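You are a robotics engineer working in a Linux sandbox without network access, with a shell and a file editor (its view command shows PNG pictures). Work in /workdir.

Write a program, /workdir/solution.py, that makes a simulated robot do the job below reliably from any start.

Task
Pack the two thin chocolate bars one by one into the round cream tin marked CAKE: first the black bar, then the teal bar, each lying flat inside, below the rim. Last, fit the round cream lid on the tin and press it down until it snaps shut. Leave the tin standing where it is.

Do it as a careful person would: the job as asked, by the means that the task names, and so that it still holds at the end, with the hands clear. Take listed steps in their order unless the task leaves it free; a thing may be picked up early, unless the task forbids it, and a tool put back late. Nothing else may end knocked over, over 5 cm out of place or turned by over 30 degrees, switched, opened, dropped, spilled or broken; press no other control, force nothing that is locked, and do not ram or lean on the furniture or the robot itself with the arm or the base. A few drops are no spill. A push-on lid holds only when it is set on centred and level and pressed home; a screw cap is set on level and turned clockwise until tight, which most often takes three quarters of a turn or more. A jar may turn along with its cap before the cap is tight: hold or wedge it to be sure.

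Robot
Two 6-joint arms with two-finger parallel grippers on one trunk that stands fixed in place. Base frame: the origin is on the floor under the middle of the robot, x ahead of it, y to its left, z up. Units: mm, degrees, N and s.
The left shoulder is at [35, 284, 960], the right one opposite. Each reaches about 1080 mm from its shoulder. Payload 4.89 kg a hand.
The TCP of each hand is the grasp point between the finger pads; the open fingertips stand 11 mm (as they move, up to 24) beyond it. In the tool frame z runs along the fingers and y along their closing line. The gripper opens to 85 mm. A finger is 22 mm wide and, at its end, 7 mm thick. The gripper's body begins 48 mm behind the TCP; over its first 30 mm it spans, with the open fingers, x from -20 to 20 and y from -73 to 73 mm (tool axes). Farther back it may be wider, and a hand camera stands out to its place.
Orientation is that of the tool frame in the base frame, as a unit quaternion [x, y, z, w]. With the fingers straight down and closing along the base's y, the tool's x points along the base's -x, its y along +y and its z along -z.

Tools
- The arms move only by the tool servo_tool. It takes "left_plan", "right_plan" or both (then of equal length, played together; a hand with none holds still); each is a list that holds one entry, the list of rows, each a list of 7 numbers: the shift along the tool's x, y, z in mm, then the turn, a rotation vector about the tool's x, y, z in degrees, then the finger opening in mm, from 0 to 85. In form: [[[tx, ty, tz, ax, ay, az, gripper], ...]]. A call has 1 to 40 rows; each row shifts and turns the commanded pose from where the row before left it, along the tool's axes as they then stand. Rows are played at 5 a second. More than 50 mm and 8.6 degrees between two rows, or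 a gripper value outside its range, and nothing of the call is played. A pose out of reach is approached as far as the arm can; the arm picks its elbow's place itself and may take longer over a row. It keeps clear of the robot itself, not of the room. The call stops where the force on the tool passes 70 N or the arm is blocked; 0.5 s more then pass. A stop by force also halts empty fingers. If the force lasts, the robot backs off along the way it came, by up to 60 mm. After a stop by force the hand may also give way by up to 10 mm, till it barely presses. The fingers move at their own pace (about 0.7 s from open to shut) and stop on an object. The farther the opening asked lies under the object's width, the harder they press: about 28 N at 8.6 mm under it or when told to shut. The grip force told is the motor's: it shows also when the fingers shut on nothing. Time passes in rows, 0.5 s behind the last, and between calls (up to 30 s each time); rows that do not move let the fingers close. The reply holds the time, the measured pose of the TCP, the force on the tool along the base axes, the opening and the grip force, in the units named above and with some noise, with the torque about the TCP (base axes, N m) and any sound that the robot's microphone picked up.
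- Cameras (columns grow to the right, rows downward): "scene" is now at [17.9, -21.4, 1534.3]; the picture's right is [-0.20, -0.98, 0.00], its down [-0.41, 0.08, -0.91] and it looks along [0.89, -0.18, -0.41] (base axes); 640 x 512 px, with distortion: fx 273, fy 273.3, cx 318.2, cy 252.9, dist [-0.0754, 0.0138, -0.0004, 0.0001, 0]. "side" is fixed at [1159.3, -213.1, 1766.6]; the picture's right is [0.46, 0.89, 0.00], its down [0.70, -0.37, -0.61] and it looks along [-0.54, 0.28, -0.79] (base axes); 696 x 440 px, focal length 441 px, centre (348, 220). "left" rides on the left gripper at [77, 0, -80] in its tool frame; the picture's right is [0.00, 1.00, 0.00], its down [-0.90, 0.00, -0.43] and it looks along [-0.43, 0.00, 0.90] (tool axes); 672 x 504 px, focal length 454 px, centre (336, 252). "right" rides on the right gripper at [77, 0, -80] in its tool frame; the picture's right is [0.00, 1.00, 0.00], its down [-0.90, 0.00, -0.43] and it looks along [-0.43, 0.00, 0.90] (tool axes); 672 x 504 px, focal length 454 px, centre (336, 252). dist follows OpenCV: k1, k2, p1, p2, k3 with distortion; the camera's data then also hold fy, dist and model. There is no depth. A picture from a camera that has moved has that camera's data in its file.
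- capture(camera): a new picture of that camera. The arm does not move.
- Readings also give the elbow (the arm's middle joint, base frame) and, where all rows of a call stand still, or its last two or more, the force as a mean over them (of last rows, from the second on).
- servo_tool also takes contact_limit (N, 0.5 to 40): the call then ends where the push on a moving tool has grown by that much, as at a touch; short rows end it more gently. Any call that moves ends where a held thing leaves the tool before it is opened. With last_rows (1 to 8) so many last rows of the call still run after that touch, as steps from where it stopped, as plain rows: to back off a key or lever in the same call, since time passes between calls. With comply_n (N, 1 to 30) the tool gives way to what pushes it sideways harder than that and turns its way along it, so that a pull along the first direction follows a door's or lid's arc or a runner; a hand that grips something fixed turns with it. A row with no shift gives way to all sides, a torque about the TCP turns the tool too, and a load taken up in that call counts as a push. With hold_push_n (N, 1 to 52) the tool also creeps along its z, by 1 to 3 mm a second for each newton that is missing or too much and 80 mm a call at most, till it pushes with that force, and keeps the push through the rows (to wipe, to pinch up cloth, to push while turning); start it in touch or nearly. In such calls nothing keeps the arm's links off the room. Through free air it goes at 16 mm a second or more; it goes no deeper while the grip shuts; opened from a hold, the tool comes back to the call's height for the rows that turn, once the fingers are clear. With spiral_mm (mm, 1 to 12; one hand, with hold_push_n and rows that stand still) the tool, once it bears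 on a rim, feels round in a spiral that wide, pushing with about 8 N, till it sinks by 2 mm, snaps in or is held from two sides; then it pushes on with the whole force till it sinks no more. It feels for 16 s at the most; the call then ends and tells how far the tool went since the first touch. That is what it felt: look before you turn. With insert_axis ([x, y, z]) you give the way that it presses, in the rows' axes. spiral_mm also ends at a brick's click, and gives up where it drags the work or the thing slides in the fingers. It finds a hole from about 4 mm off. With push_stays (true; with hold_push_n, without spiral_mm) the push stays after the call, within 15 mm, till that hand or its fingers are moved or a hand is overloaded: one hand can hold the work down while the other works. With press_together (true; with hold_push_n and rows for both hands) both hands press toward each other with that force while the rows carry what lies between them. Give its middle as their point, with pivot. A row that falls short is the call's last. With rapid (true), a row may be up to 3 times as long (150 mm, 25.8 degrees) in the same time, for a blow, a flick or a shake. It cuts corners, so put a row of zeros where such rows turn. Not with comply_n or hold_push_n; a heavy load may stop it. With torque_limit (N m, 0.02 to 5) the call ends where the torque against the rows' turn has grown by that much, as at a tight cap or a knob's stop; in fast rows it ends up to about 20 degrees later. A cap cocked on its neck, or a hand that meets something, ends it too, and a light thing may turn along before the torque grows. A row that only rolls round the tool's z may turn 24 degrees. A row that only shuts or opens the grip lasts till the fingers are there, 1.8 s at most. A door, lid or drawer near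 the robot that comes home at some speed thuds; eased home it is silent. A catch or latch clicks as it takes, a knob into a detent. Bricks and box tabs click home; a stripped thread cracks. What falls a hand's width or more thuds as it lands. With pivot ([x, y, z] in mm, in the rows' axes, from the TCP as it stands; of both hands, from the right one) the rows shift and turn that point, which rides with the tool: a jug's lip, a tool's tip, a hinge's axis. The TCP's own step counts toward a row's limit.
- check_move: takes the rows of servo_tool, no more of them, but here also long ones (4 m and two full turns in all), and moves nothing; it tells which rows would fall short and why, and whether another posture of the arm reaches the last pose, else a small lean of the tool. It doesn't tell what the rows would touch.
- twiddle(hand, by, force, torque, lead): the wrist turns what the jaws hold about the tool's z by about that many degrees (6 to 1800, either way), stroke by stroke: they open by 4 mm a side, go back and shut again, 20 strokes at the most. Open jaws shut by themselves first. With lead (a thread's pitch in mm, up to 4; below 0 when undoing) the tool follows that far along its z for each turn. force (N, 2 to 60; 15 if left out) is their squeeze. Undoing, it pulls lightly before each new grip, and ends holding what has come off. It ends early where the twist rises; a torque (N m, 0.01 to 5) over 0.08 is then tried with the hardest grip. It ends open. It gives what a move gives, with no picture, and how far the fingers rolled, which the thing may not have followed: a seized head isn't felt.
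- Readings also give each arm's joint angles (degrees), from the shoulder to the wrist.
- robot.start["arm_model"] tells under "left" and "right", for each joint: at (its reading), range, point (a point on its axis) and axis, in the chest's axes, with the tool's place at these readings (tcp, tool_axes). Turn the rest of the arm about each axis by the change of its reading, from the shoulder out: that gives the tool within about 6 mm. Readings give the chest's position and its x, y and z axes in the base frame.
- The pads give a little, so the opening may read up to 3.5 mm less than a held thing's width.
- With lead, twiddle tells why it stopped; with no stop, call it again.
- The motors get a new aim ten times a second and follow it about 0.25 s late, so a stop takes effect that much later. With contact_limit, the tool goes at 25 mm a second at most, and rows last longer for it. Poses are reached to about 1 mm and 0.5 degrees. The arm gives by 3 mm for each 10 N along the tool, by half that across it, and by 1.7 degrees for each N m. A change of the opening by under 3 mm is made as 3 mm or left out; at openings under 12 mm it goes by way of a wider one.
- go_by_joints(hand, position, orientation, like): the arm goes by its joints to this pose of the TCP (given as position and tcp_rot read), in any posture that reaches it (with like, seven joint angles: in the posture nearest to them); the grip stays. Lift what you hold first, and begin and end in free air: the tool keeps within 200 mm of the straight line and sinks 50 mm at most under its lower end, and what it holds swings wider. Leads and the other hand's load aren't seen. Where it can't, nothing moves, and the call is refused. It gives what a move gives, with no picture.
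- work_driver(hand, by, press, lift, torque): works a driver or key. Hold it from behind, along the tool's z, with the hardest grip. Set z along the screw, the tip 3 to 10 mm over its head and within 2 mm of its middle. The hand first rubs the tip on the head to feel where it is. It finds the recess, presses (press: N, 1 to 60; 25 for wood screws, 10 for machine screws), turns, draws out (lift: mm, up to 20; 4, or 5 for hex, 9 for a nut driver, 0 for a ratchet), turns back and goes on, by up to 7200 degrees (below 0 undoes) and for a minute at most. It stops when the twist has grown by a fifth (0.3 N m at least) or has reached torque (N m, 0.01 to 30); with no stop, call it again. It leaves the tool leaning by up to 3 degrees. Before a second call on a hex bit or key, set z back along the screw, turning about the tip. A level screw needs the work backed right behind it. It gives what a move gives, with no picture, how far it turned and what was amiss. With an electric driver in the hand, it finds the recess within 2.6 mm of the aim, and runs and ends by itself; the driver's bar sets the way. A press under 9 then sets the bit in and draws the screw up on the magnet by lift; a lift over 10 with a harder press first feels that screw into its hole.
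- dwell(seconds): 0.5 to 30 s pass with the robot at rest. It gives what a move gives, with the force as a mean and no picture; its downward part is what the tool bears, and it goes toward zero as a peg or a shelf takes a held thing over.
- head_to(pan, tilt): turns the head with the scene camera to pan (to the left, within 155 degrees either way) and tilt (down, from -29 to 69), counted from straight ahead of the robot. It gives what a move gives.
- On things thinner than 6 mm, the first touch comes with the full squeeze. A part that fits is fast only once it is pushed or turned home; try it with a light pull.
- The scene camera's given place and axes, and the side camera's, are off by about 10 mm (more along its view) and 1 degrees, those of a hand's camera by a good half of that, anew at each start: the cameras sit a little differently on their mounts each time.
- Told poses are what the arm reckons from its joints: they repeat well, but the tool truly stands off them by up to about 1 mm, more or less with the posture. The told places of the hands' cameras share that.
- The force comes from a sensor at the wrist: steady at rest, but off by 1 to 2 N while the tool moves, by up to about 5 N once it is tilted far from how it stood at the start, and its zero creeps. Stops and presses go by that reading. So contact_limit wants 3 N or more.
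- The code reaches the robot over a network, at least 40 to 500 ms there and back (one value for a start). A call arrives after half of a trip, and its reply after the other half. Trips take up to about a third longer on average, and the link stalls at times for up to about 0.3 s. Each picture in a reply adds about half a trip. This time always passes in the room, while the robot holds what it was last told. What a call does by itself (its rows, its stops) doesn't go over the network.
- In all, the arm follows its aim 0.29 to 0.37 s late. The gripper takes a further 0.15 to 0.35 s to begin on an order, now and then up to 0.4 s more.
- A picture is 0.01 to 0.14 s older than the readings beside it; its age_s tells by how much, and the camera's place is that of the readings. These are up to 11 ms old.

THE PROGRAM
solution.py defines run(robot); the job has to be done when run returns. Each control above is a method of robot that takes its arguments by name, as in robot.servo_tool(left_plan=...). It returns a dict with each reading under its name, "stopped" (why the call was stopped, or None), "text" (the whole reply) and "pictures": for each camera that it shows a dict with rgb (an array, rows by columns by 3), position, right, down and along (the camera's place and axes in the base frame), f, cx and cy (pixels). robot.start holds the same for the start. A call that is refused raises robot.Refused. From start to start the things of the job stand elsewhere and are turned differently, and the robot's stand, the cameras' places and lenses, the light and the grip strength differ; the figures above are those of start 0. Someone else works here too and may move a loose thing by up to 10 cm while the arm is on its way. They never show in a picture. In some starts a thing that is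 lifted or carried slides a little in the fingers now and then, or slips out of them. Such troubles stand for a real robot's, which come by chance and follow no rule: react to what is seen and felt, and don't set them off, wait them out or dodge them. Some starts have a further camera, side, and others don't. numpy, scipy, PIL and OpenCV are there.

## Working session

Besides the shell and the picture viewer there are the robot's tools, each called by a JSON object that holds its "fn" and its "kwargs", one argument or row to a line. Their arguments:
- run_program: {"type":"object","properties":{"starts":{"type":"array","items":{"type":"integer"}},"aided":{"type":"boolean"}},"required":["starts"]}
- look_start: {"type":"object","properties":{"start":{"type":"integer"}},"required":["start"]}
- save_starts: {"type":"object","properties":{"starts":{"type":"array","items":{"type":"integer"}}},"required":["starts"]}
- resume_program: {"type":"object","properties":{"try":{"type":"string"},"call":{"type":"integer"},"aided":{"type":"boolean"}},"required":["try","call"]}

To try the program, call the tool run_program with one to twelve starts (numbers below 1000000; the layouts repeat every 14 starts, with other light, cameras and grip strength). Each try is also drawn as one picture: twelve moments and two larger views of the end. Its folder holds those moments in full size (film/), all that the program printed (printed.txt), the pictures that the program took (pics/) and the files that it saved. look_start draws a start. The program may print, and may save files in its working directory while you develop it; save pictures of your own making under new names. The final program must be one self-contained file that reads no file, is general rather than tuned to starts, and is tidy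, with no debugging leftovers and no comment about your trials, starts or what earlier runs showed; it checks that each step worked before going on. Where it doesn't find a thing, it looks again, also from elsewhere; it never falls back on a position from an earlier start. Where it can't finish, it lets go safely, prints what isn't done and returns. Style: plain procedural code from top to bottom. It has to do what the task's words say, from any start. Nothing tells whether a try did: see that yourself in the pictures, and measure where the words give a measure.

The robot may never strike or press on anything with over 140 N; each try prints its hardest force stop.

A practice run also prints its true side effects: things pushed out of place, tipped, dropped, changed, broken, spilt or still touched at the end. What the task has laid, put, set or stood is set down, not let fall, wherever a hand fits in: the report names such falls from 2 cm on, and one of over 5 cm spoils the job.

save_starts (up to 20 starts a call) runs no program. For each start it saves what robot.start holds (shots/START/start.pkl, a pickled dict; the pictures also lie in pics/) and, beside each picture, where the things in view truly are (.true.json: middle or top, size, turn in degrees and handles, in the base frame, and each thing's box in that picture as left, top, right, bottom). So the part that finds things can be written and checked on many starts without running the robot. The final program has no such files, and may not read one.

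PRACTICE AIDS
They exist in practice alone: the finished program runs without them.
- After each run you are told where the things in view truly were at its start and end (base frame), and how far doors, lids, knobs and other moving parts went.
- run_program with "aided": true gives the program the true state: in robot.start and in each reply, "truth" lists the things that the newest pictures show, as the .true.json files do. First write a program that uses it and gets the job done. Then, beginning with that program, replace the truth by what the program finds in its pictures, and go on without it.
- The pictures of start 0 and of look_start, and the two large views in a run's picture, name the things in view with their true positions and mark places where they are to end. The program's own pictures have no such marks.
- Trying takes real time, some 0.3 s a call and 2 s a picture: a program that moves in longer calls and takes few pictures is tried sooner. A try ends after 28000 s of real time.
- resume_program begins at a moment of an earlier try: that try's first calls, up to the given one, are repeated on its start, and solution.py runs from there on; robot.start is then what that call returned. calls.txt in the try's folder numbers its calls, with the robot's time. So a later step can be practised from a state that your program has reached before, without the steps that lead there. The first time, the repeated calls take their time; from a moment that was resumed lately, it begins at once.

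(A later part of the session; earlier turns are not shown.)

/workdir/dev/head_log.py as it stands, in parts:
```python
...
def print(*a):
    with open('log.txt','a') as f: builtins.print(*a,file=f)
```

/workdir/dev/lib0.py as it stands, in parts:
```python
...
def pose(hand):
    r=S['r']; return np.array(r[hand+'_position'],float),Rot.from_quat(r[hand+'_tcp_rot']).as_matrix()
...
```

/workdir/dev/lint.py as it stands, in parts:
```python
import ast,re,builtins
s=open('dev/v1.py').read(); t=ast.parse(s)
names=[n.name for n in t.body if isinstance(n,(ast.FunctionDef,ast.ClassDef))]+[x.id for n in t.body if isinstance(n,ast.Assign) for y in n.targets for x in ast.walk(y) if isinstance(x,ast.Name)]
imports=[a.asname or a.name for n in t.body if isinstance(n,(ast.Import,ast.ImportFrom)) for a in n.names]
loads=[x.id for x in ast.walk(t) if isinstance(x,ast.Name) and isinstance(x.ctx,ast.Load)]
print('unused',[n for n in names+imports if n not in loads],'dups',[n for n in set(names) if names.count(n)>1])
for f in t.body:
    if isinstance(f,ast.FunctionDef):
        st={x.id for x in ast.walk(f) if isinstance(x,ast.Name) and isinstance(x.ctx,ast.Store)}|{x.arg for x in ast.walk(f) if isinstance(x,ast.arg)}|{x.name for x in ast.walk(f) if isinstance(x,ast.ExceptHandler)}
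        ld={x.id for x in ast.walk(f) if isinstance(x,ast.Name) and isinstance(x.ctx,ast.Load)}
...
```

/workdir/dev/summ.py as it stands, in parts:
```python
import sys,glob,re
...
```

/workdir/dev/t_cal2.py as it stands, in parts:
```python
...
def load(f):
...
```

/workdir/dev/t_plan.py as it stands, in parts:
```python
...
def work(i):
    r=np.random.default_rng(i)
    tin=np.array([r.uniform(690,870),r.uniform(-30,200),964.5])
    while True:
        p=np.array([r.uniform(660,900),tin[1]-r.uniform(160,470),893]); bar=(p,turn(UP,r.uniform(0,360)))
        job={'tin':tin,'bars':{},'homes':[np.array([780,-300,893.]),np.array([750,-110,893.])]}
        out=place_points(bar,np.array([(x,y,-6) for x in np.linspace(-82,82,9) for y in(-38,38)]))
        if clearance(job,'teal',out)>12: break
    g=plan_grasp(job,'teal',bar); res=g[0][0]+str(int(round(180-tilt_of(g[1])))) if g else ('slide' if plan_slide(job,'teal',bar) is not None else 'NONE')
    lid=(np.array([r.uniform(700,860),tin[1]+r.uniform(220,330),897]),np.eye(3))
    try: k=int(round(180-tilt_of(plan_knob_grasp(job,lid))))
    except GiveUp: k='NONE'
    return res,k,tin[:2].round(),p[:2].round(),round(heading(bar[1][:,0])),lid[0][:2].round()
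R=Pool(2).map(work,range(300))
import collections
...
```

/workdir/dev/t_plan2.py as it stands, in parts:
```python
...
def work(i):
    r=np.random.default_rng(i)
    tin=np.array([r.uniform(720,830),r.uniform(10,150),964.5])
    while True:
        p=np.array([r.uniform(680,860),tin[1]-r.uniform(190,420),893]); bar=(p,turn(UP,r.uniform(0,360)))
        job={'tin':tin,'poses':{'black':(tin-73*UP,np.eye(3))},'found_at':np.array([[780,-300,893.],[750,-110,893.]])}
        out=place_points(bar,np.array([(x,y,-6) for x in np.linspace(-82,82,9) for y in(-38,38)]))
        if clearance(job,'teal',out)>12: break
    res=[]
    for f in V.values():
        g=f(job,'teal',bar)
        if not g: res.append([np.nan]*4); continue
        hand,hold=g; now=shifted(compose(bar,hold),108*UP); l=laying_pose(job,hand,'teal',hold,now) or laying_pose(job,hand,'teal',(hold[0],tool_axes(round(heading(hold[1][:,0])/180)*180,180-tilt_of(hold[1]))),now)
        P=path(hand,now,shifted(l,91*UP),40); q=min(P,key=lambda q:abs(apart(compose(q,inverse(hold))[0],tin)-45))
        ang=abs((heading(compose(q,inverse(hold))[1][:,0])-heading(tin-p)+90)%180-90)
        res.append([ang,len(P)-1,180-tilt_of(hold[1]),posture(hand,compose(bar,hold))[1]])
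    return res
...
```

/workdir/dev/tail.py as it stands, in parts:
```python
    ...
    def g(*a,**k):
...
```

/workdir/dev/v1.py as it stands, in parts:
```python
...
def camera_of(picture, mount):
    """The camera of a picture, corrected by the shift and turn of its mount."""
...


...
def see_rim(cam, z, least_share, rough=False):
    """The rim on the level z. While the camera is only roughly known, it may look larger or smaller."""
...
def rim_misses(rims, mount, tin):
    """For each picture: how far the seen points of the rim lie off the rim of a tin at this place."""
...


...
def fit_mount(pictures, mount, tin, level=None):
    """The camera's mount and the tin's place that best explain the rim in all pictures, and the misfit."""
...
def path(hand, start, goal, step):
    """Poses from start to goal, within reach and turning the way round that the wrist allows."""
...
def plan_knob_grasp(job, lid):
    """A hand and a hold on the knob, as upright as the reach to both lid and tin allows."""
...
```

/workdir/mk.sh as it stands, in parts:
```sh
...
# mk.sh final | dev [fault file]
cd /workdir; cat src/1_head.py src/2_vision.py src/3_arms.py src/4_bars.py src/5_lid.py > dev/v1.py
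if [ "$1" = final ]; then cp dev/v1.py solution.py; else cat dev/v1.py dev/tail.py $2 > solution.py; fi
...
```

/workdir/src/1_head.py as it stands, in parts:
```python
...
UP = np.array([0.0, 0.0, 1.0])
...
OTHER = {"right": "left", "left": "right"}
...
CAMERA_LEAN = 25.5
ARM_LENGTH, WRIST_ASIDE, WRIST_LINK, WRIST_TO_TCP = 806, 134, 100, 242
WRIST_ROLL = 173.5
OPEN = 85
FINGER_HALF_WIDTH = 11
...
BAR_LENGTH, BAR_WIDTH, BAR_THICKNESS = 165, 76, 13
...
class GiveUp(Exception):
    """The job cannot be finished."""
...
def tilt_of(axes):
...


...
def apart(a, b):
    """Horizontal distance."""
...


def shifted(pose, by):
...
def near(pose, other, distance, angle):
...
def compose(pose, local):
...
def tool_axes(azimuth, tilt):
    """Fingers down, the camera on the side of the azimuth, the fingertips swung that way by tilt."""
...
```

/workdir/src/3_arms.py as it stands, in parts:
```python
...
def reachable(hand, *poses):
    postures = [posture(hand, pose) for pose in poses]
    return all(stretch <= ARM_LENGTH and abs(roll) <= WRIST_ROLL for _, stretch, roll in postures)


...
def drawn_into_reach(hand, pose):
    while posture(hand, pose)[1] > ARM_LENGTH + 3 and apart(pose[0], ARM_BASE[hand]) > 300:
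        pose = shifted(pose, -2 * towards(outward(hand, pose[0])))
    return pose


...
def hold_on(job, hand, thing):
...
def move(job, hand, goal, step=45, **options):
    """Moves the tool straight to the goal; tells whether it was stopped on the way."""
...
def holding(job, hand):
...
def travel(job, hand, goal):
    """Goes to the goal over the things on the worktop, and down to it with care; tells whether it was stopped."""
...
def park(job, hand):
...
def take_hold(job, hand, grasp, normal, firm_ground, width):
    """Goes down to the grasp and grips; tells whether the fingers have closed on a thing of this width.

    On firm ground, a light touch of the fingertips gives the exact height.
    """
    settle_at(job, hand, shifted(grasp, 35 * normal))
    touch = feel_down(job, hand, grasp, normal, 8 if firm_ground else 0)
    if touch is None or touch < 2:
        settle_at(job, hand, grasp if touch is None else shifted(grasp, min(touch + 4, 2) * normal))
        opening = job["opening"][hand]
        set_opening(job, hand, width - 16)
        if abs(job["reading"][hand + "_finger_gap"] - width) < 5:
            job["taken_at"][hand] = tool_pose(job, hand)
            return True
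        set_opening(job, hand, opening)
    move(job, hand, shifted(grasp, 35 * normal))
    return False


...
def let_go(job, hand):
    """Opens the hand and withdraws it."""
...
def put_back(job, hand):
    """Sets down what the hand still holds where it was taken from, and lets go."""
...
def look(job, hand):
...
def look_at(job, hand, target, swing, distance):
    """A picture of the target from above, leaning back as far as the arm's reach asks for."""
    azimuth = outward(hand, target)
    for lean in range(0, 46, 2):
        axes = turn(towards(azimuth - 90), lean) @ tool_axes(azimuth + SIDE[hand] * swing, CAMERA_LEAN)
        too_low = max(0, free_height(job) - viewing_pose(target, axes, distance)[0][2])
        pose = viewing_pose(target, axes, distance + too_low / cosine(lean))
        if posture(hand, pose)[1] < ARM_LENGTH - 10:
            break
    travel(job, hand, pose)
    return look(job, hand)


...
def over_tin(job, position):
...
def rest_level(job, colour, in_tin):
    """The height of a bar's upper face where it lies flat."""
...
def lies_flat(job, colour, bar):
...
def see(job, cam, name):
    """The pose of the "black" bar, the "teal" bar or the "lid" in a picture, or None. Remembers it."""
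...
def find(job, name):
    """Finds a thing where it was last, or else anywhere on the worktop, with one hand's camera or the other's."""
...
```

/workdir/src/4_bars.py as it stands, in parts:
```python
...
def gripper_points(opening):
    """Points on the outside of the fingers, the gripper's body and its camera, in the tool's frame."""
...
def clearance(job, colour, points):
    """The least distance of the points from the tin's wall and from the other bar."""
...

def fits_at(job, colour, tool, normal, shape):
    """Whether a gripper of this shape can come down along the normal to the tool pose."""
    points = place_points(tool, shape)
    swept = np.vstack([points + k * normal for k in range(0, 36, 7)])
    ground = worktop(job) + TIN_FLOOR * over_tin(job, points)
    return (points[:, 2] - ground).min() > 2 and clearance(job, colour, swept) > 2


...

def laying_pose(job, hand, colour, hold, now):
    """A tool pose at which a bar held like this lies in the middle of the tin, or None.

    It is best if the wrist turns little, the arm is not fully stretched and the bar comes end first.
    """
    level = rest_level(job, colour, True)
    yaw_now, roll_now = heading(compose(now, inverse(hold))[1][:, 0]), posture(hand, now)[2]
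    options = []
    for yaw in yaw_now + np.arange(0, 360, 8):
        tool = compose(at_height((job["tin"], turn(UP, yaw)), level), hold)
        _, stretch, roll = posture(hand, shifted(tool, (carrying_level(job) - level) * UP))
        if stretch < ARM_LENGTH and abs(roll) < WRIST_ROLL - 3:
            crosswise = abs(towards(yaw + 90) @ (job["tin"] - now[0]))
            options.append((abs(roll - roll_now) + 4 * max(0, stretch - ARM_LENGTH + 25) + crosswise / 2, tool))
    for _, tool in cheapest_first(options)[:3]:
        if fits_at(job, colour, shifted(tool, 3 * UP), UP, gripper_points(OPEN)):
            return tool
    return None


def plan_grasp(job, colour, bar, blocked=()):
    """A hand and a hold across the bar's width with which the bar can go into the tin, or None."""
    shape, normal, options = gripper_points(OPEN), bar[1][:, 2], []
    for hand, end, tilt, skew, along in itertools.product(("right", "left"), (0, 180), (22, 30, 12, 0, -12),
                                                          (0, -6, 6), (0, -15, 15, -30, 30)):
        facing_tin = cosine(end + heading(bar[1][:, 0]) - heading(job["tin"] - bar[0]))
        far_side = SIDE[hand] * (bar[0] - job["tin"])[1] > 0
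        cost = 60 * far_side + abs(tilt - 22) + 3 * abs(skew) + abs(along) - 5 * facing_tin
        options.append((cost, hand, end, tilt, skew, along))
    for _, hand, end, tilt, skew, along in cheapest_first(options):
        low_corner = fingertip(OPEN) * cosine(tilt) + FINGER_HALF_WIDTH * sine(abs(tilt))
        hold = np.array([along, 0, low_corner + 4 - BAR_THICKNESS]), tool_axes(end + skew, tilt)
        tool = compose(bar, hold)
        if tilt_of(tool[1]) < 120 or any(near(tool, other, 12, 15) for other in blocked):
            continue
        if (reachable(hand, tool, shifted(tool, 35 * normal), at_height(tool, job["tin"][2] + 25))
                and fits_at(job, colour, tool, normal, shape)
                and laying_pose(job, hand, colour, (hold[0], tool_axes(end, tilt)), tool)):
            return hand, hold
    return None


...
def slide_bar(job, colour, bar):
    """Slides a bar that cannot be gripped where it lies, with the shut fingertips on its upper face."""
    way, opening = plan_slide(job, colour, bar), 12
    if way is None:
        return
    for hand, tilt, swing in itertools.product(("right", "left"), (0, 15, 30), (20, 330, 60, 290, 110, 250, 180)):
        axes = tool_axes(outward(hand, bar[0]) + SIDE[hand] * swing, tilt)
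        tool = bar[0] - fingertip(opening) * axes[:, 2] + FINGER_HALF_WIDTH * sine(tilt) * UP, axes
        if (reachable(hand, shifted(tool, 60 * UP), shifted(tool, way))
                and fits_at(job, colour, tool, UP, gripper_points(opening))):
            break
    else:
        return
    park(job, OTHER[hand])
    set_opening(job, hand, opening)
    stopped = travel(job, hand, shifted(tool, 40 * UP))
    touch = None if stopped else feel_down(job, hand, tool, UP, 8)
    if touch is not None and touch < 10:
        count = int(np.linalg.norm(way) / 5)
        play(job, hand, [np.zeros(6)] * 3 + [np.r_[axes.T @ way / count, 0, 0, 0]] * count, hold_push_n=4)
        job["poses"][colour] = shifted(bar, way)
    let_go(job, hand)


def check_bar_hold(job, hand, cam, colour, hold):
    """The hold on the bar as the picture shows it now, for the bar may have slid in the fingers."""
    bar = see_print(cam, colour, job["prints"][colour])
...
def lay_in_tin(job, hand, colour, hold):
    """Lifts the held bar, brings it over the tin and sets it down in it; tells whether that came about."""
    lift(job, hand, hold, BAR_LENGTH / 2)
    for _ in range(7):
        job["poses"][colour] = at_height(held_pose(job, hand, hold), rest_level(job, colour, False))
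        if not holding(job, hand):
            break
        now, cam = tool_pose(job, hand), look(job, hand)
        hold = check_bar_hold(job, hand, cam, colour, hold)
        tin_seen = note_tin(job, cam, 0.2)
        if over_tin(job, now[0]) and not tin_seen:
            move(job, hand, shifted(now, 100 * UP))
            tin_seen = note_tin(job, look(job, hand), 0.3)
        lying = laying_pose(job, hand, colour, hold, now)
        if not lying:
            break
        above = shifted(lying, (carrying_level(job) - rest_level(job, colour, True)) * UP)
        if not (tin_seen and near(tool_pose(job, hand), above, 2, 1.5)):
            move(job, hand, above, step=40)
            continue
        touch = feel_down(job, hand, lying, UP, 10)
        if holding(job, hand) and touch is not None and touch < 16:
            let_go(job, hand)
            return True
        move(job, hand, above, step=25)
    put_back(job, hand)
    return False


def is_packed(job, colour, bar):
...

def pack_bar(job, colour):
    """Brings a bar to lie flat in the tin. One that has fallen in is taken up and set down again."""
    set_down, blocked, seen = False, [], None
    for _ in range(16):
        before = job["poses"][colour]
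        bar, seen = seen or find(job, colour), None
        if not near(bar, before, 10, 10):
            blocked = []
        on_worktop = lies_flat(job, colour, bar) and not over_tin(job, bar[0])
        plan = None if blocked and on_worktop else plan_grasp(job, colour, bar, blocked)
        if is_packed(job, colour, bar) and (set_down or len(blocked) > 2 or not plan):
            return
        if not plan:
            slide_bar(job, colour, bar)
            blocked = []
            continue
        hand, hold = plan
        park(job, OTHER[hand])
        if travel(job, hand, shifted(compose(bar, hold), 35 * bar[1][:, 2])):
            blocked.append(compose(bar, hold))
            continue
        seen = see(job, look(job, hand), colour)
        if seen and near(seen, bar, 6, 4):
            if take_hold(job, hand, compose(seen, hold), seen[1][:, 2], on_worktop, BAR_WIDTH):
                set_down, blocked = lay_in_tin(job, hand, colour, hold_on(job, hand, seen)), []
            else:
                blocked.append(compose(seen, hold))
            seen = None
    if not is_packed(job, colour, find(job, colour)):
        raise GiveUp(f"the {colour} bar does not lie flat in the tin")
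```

{"fn": "run_program", "kwargs": {
  "starts": [3,7,8],
  "aided": true
}}

```text
start 3: the program ran to its end; ended at 351 s after 144 calls; force stops 0; side effects: none; picture: runs/017_start3/film.png
truly, at the start (base frame, mm): chocolate bar middle [742.0, -121.0, 887.0], turned 91.0 degrees; cake box top [753.0, 100.0, 884.0], turned 17.0 degrees; chocolate bar middle [780.0, -300.0, 887.0], turned -90.0 degrees; biscuit tin middle [753.0, 100.0, 922.0], turned 17.0 degrees; lid middle [790.0, 340.0, 897.0], turned -90.0 degrees
truly, at the end (base frame, mm): chocolate bar middle [753.0, 100.0, 891.0], turned 100.0 degrees; cake box top [753.0, 100.0, 884.0], turned 17.0 degrees; chocolate bar middle [754.0, 99.0, 903.0], turned -82.0 degrees; biscuit tin middle [753.0, 100.0, 922.0], turned 17.0 degrees
truly, parts that move: baking cupboard drawer slides from 0 (shut) to 475 (open) mm: 0 at the start, 0 to 0 on the way, 0 at the end; oven door turns from 0 (shut) to 88 (open) degrees: -0 at the start, -0 to -0 on the way, -0 at the end; crockery cupboard door turns from 0 (shut) to 108 (open) degrees: 0 at the start, 0 to 0 on the way, 0 at the end
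Both bars lie in the tin, and the lid has snapped shut.

start 7: the program ran to its end; ended at 773 s after 399 calls; force stops 0; side effects: none; picture: runs/017_start7/film.png
truly, at the start (base frame, mm): chocolate bar middle [800.0, -71.0, 887.0], turned 35.0 degrees; cake box top [820.0, 150.0, 884.0], turned -90.0 degrees; chocolate bar middle [813.0, -246.0, 887.0], turned 5.0 degrees; biscuit tin middle [820.0, 150.0, 922.0], turned -90.0 degrees
truly, at the end (base frame, mm): chocolate bar middle [821.0, 150.0, 891.0], turned 49.0 degrees; cake box top [820.0, 150.0, 884.0], turned -90.0 degrees; chocolate bar middle [814.0, -241.0, 887.0], turned 3.0 degrees; biscuit tin middle [820.0, 150.0, 922.0], turned -90.0 degrees; oven glove middle [756.0, -519.0, 894.0], turned -86.0 degrees
truly, parts that move: baking cupboard drawer slides from 0 (shut) to 475 (open) mm: 0 at the start, 0 to 0 on the way, 0 at the end; oven door turns from 0 (shut) to 88 (open) degrees: -0 at the start, -0 to -0 on the way, -0 at the end; crockery cupboard door turns from 0 (shut) to 108 (open) degrees: 0 at the start, 0 to 0 on the way, 0 at the end
Stopped, because the teal bar does not lie flat in the tin. Not done: pack the teal bar, shut the lid.

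start 8: the program ran to its end; ended at 300 s after 145 calls; force stops 0; side effects: none; picture: runs/017_start8/film.png
truly, at the start (base frame, mm): chocolate bar middle [730.0, -95.0, 887.0], turned 42.0 degrees; cake box top [820.0, 100.0, 884.0], turned -90.0 degrees; chocolate bar middle [746.0, -278.0, 887.0], turned 6.0 degrees; biscuit tin middle [820.0, 100.0, 922.0], turned -90.0 degrees; lid middle [790.0, 340.0, 897.0], turned -90.0 degrees
truly, at the end (base frame, mm): chocolate bar middle [821.0, 101.0, 891.0], turned 72.0 degrees; cake box top [820.0, 100.0, 884.0], turned -90.0 degrees; chocolate bar middle [820.0, 100.0, 903.0], turned -114.0 degrees; biscuit tin middle [820.0, 100.0, 922.0], turned -90.0 degrees
truly, parts that move: baking cupboard drawer slides from 0 (shut) to 475 (open) mm: 0 at the start, 0 to 0 on the way, 0 at the end; oven door turns from 0 (shut) to 88 (open) degrees: -0 at the start, -0 to -0 on the way, -0 at the end; crockery cupboard door turns from 0 (shut) to 108 (open) degrees: 0 at the start, 0 to 0 on the way, 0 at the end
Both bars lie in the tin, and the lid has snapped shut.
```

```bash
cd /workdir; python dev/summ.py 016 017 | sed 's/.stopped in row[^,]*,\?//g' | cut -c1-260; grep -h plan_knob runs/017*/log.txt runs/016_start4/log.txt runs/016_start34/log.txt
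```

```text
016_start3 pics 93 hold 3 fail 0 lay 2 slide 0 lid 0 press 0 snap 0 touch -3.73 0.26 -3.73 -0.50 -4.50 0.00 end  895.9 0.0>t ['right hand out of reach, approached as far as t']
016_start4 pics 40 hold 4 fail 0 lay 2 slide 0 lid 1 press 1 snap 1 touch -4.37 0.38 -4.27 -0.07 -5.81 -0.10 -5.25 1.45 end  968.3 0.1>t ['right hand out of reach, approached as far as t', 
016_start7 pics 80 hold 3 fail 0 lay 2 slide 0 lid 0 press 0 snap 0 touch -4.62 -0.49 -4.52 -0.77 -4.97 -0.30 end  896.9 0.0>t ['right hand out of reach, approached as far as t',   'stops so far: 1, the hardest at 92 N', 'stops so far: 10, the hardest at 96 N'
016_start34 pics 46 hold 6 fail 0 lay 4 slide 0 lid 1 press 1 snap 1 touch -1.14 -0.53 -0.84 -1.04 -1.04 -0.55 -1.70 0.20 -1.67 1.27 end  964.6 0.6>t ['right hand out of reach, approached as far as t',   
017_start3 pics 41 hold 4 fail 0 lay 2 slide 0 lid 1 press 1 snap 1 touch -2.79 0.28 -2.39 0.19 -3.63 0.10 -3.50 1.73 end  965.9 0.5>t [
017_start7 pics 80 hold 17 fail 0 lay 17 slide 0 lid 0 press 0 snap 0 touch -6.09 0.12 -5.79 -0.10 None 0.00 None -0.10 -5.69 -0.20 -5.79 0.10 -5.89 -0.20 -5.89 0.10 -5.69 0.10 -5.49 -0.10 -5.89 -0.10 -5.79 0.10 -5.79 -0.10 None -0.10 None -0.20 -5.59 0.20 -5.
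017_start8 pics 42 hold 4 fail 0 lay 2 slide 0 lid 1 press 1 snap 1 touch -4.64 -0.37 -4.54 0.00 -5.02 0.00 None 1.21 end  967.7 0.3>t [
  = plan_knob_grasp -> (right,<[-2.4 -1.8 30. ] yaw-143.1 tilt-8.0>)
  = plan_knob_grasp -> (right,<[-4.8 -3.3 30.9] yaw-145.6 tilt-16.0>)
  = plan_knob_grasp -> (right,<[-2.3 -1.8 30. ] yaw-142.2 tilt-8.0>)
  = plan_knob_grasp -> (right,<[-2.2 -1.9 30. ] yaw-139.7 tilt-8.0>)
```

```bash
cd /workdir; awk '/> pack_bar teal/{f=1} f' runs/017_start7/log.txt | sed 's/\[bisc[^]]*\][^]]*\] //g; s/\[lid[^]]*\][^]]*\]//g' | cut -c1-170 | head -44; grep -h "fit_mount" runs/017_start7/log.txt | cut -c1-150
```

```text
> pack_bar teal
  > find teal
    #pic 32 right [choc [821.0, 150.0, 891.0] y49 t0] [choc [813.0, -246.0, 887.0] y5 t0] [bisc [820.0, 150.0, 922.0] y-90 t0]
    = see_bar teal -> <[ 811.9 -246.4  894.8] yaw5.4 tilt0.0>
  = find -> <[ 811.9 -246.4  894.8] yaw5.4 tilt0.0>
  = plan_grasp teal -> (right,<[-15.    0.    5.3] yaw180.0 tilt-22.0>)
  #pic 33 right [choc [821.0, 150.0, 891.0] y49 t0] [choc [813.0, -246.0, 887.0] y5 t0] [bisc [820.0, 150.0, 922.0] y-90 t0]
  = see_bar teal -> <[ 812.6 -245.6  894.8] yaw5.3 tilt0.0>
  > take_hold right <[ 797.6 -247.   900.1] yaw-174.7 tilt-22.0> [0. 0. 1.] True 76
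    !! touch [0.0, -0.3, -0.2] [-0.4, -0.5, -0.3] t=167.5
    = feel_down right -> -5.79
  = take_hold -> True
  > lay_in_tin right teal <[-15.3   0.3   4.3] yaw179.9 tilt-22.2>
    #pic 34 right [choc [821.0, 150.0, 891.0] y49 t0] [choc [812.0, -246.0, 995.0] y5 t1] [bisc [820.0, 150.0, 922.0] y-90 t0]
    = check_bar_hold right teal -> <[-15.6  -0.2   4. ] yaw179.5 tilt-21.5>
    > put_back right
      !! touch [-0.5, 0.2, -0.2] [-1.1, -0.7, -1.0] t=182.9
      = feel_down right -> -0.10
  = lay_in_tin -> False
  > find teal
    #pic 35 right [choc [821.0, 150.0, 891.0] y49 t0] [choc [813.0, -246.0, 887.0] y5 t0] [bisc [820.0, 150.0, 922.0] y-90 t0]
    = see_bar teal -> <[ 811.7 -246.5  894.8] yaw5.3 tilt0.0>
  = find -> <[ 811.7 -246.5  894.8] yaw5.3 tilt0.0>
  = plan_grasp teal -> (right,<[-15.    0.    5.3] yaw180.0 tilt-22.0>)
  #pic 36 right [choc [821.0, 150.0, 891.0] y49 t0] [choc [813.0, -246.0, 887.0] y5 t0] [bisc [820.0, 150.0, 922.0] y-90 t0]
  = see_bar teal -> <[ 812.7 -245.1  894.8] yaw5.2 tilt0.0>
  > take_hold right <[ 797.8 -246.4  900.1] yaw-174.8 tilt-22.0> [-0. -0.  1.] True 76
    = feel_down right -> None
  = take_hold -> True
  > lay_in_tin right teal <[-15.3  -0.5   5.5] yaw180.0 tilt-22.0>
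    #pic 37 right [choc [821.0, 150.0, 891.0] y49 t0] [choc [812.0, -246.0, 995.0] y5 t0] [bisc [820.0, 150.0, 922.0] y-90 t0]
    = check_bar_hold right teal -> <[-15.1  -0.6   5.6] yaw-180.0 tilt-21.7>
    > put_back right
      !! touch [-0.7, -0.3, -0.4] [-1.0, -1.1, 0.5] t=221.9
      = feel_down right -> 0.00
  = lay_in_tin -> False
  > find teal
    #pic 38 right [choc [821.0, 150.0, 891.0] y49 t0] [choc [813.0, -246.0, 887.0] y5 t0] [bisc [820.0, 150.0, 922.0] y-90 t0]
    = see_bar teal -> <[ 811.9 -246.7  894.8] yaw5.3 tilt0.0>
  = find -> <[ 811.9 -246.7  894.8] yaw5.3 tilt0.0>
  = plan_grasp teal -> (right,<[-15.    0.    5.3] yaw180.0 tilt-22.0>)
  #pic 39 right [choc [821.0, 150.0, 891.0] y49 t0] [choc [813.0, -246.0, 887.0] y5 t0] [bisc [820.0, 150.0, 922.0] y-90 t0]
  = see_bar teal -> <[ 812.8 -245.3  894.8] yaw5.2 tilt0.0>
  > take_hold right <[ 797.9 -246.7  900.1] yaw-174.8 tilt-22.0> [-0. -0.  1.] True 76
  = fit_mount -> ([-3.4  4.  10.   0.9  0.6 -0.5],[818.9 149.9 968. ],0.32)
  = fit_mount -> ([-3.4  4.  10.   0.9  0.6 -0.5],[818.9 149.9 968.1],0.32)
  = fit_mount -> ([ 0.8 -0.5 -4.7 -0.5  0.  -0. ],[819.6 149.6 965.1],0.82)
  = fit_mount -> ([ 0.7 -0.6 -4.7 -0.5  0.  -0. ],[819.6 149.6 965.1],0.77)
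  = fit_mount -> ([ 0.9 -0.6 -4.1 -0.4 -0.  -0.1],[820.  149.6 964.4],0.30)
  = fit_mount -> ([ 1.1 -0.6 -4.2 -0.4 -0.1 -0.2],[820.  149.6 964.5],0.34)
  = fit_mount 966.27 -> ([-3.1  3.6 11.7  0.9  0.6 -0.8],[819.2 149.8 966.3],0.37)
  = fit_mount 966.27 -> ([ 1.3  0.8 -6.  -0.2 -0.1 -0.2],[819.6 149.2 966.3],0.49)
```

```bash
cd /workdir; python - <<'E'
def sub(f,a,b):
    s=open(f).read(); assert s.count(a)==1,(f,a,s.count(a)); open(f,'w').write(s.replace(a,b))
sub('src/1_head.py','''ARM_LENGTH, WRIST_ASIDE, WRIST_LINK, WRIST_TO_TCP = 806, 134, 100, 242
WRIST_ROLL = 173.5
''','''ARM_LENGTH, WRIST_ASIDE, WRIST_LINK, WRIST_TO_TCP = 809, 134, 100, 242
PLANNED_STRETCH = ARM_LENGTH - 12
WRIST_ROLL = 173.5
''')
A='src/3_arms.py'; B='src/4_bars.py'
sub(A,'stretch <= ARM_LENGTH and','stretch <= PLANNED_STRETCH and')
sub(A,'> ARM_LENGTH + 3 and','> ARM_LENGTH and')
sub(A,'< ARM_LENGTH - 10:','< PLANNED_STRETCH:')
sub(A,'8 if firm_ground else 0','11 if firm_ground else 0')
sub(B,'''def fits_at(job, colour, tool, normal, shape):
    """Whether a gripper of this shape can come down along the normal to the tool pose."""''','''def fits_at(job, colour, tool, normal, shape, gap=2):
    """Whether a gripper of this shape can come down along the normal to the tool pose, keeping this gap."""''')
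sub(B,'clearance(job, colour, swept) > 2','clearance(job, colour, swept) > gap')
sub(B,'''def laying_pose(job, hand, colour, hold, now):
    """A tool pose at which a bar held like this lies in the middle of the tin, or None.

    It is best if the wrist turns little, the arm is not fully stretched and the bar comes end first.
    """
    level = rest_level(job, colour, True)
''','''def laying_pose(job, hand, colour, hold, now, planning=False):
    """A tool pose at which a bar held like this lies in the middle of the tin, or None.

    It is best if the wrist turns little, the arm is not fully stretched and the bar comes end first.
    In planning, some reach and room are kept in reserve, since the real hold will differ a little.
    """
    most_stretch, gap = (PLANNED_STRETCH, 4) if planning else (ARM_LENGTH, 1)
    level = rest_level(job, colour, True)
''')
sub(B,'if stretch < ARM_LENGTH and abs','if stretch < most_stretch and abs')
sub(B,'stretch - ARM_LENGTH + 25','stretch - ARM_LENGTH + 28')
sub(B,'UP, gripper_points(OPEN)):','UP, gripper_points(OPEN), gap):')
sub(B,'(hold[0], tool_axes(end, tilt)), tool)):','(hold[0], tool_axes(end, tilt)), tool, planning=True)):')
sub(B,'''    """Lifts the held bar, brings it over the tin and sets it down in it; tells whether that came about."""''','''    """Lifts the held bar, brings it over the tin and lowers it until it rests; tells whether that came about."""''')
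sub(B,'''        if not holding(job, hand):
            break
''','''        if not holding(job, hand):
            return False
''')
sub(B,'''        if not lying:
            break
''','''        if not lying:
            return False
''')
sub(B,'''            let_go(job, hand)
            return True
        move(job, hand, above, step=25)
    put_back(job, hand)
''','''            return True
        move(job, hand, above, step=25)
''')
s=open(B).read(); i=s.index('def pack_bar(')
s=s[:i]+'''def pack_bar(job, colour):
    """Brings a bar to lie flat in the tin. One that has fallen in is taken up and set down again."""
    set_down, failed, seen = False, [], None
    for _ in range(16):
        bar, seen = seen or find(job, colour), None
        failed = [grasp for grasp in failed if apart(grasp[0], bar[0]) < 40]
        on_worktop = lies_flat(job, colour, bar) and not over_tin(job, bar[0])
        plan = plan_grasp(job, colour, bar, failed)
        if is_packed(job, colour, bar) and (set_down or len(failed) > 2 or not plan):
            return
        if not plan or (on_worktop and len(failed) > 1):
            slide_bar(job, colour, bar)
            failed = []
            continue

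        # A last look from just above the bar tells whether it still lies as planned.
        hand, hold = plan
        park(job, OTHER[hand])
        if travel(job, hand, shifted(compose(bar, hold), 35 * bar[1][:, 2])):
            failed.append(compose(bar, hold))
            continue
        seen = see(job, look(job, hand), colour)
        if not (seen and near(seen, bar, 6, 4)):
            continue

        bar, grasp, seen = seen, compose(seen, hold), None
        if not take_hold(job, hand, grasp, bar[1][:, 2], on_worktop, BAR_WIDTH):
            failed.append(grasp)
            continue
        set_down = lay_in_tin(job, hand, colour, hold_on(job, hand, bar))
        if holding(job, hand) and not set_down:
            put_back(job, hand)
            job["poses"][colour] = bar
            failed.append(grasp)
        else:
            let_go(job, hand)
    if not is_packed(job, colour, find(job, colour)):
        raise GiveUp(f"the {colour} bar does not lie flat in the tin")


'''
s=s.replace('blocked=()','failed=()').replace('for other in blocked','for other in failed')
open(B,'w').write(s)
s=open('dev/t_plan.py').read()
s=s.replace("'bars':{},'homes':[np.array([780,-300,893.]),np.array([750,-110,893.])]","'poses':{'black':(tin-73*UP,np.eye(3))},'found_at':np.array([[780,-300,893.],[750,-110,893.]])").replace("tilt_of(g[1])","tilt_of(g[1][1])").replace("tilt_of(plan_knob_grasp(job,lid))","tilt_of(plan_knob_grasp(job,lid)[1][1])").replace("range(300)","range(1000)")
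open('dev/t_plan.py','w').write(s)
E
./mk.sh dev; python dev/lint.py; python dev/t_plan.py; cat runs/009*/log.txt runs/01*/log.txt | grep "= fit_mount ->" | sed 's/.*,//; s/)//' | sort -n | awk '{a[NR]=$1} END{print NR, a[int(NR*.1)],a[int(NR*.5)],a[int(NR*.9)],a[int(NR*.97)],a[NR-3],a[NR-2],a[NR-1],a[NR]}'
```

```text
1139 dev/v1.py
unused ['run'] dups []
long []
Counter({'r22': 857, 'r30': 98, 'l22': 15, 'r12': 14, 'slide': 10, 'l30': 4, 'r0': 2}) Counter({0: 789, 8: 162, 16: 49})
297 0.20 0.25 0.33 0.46 0.56 0.77 0.82 1.05
```

```bash
cd /workdir; python - <<'E'
import pickle,sys,glob
sys.path.insert(0,'dev')
from v1 import *
from PIL import Image
np.set_printoptions(precision=2,suppress=True,linewidth=200)
for run,ns in (('017_start7',range(8,13)),('017_start7',range(14,19)),('017_start7',range(2,7))):
    P=[list(pickle.load(open(f'runs/{run}/snap_{n:03d}.pkl','rb'))['pictures'].values())[0] for n in ns]
    m,t,e=fit_mount(P,np.zeros(6),np.array([820,150,964.5])); m,t,e=fit_mount(P,m,t); print(m,t,e)
    ims=[]
    for p in P:
        r=see_rim(camera_of(p,m),t[2],0.45,rough=True)
        d=rim_misses([(p,r['pixels'])],m,t)[0]; print('  ',r['centre'],round(r['radius'],1),round(r['share'],2),np.percentile(d,[5,50,95]))
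        im=p['rgb'].copy()
        for q in r['pixels'][::3]: cv2.circle(im,(int(q[0]+.5),int(q[1]+.5)),1,(255,0,0),-1)
        ims.append(im)
    if ns[0]==8: Image.fromarray(np.vstack([np.hstack(ims[:3]),np.hstack(ims[3:]+[ims[0]*0])])).resize((1512,756)).save('/tmp/a.png')
E
```

```text
[ 0.82 -0.55 -4.71 -0.47  0.01 -0.04] [819.65 149.59 965.13] 0.8044578533108776
   [819.73 149.66 965.13] 97.6 0.99 [-0.08  0.06  0.32]
   [820.07 149.87 965.13] 97.1 0.81 [-1.43 -0.19  0.2 ]
   [820.4  150.28 965.13] 98.5 0.95 [0.08 0.84 2.14]
   [819.6  149.57 965.13] 97.6 0.88 [-0.13  0.04  0.22]
   [819.75 149.26 965.13] 97.1 1.0 [-0.82 -0.28 -0.03]
[ 1.45  0.43 -5.   -0.25 -0.11  0.05] [819.75 149.58 965.28] 0.5035438451865112
   [819.79 149.95 965.28] 97.4 0.97 [-0.61 -0.07  0.38]
   [819.92 149.54 965.28] 97.5 1.0 [-0.28 -0.    0.26]
   [820.1  149.95 965.28] 97.1 0.78 [-1.38 -0.16  0.3 ]
   [819.82 149.51 965.28] 97.7 0.97 [-0.2   0.24  0.53]
   [819.33 149.38 965.28] 97.3 0.89 [-0.74 -0.31  0.28]
[-3.39  3.97 10.03  0.9   0.64 -0.53] [818.93 149.93 968.01] 0.32160283788245175
   [818.95 150.03 968.01] 97.6 1.0 [-0.08  0.12  0.29]
   [819.07 149.68 968.01] 97.4 1.0 [-0.6  -0.04  0.28]
   [818.71 150.16 968.01] 97.3 0.91 [-0.76 -0.09  0.17]
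   [819.02 149.78 968.01] 97.5 1.0 [-0.4   0.02  0.32]
   [818.84 150.02 968.01] 97.5 1.0 [-0.29  0.01  0.12]
```

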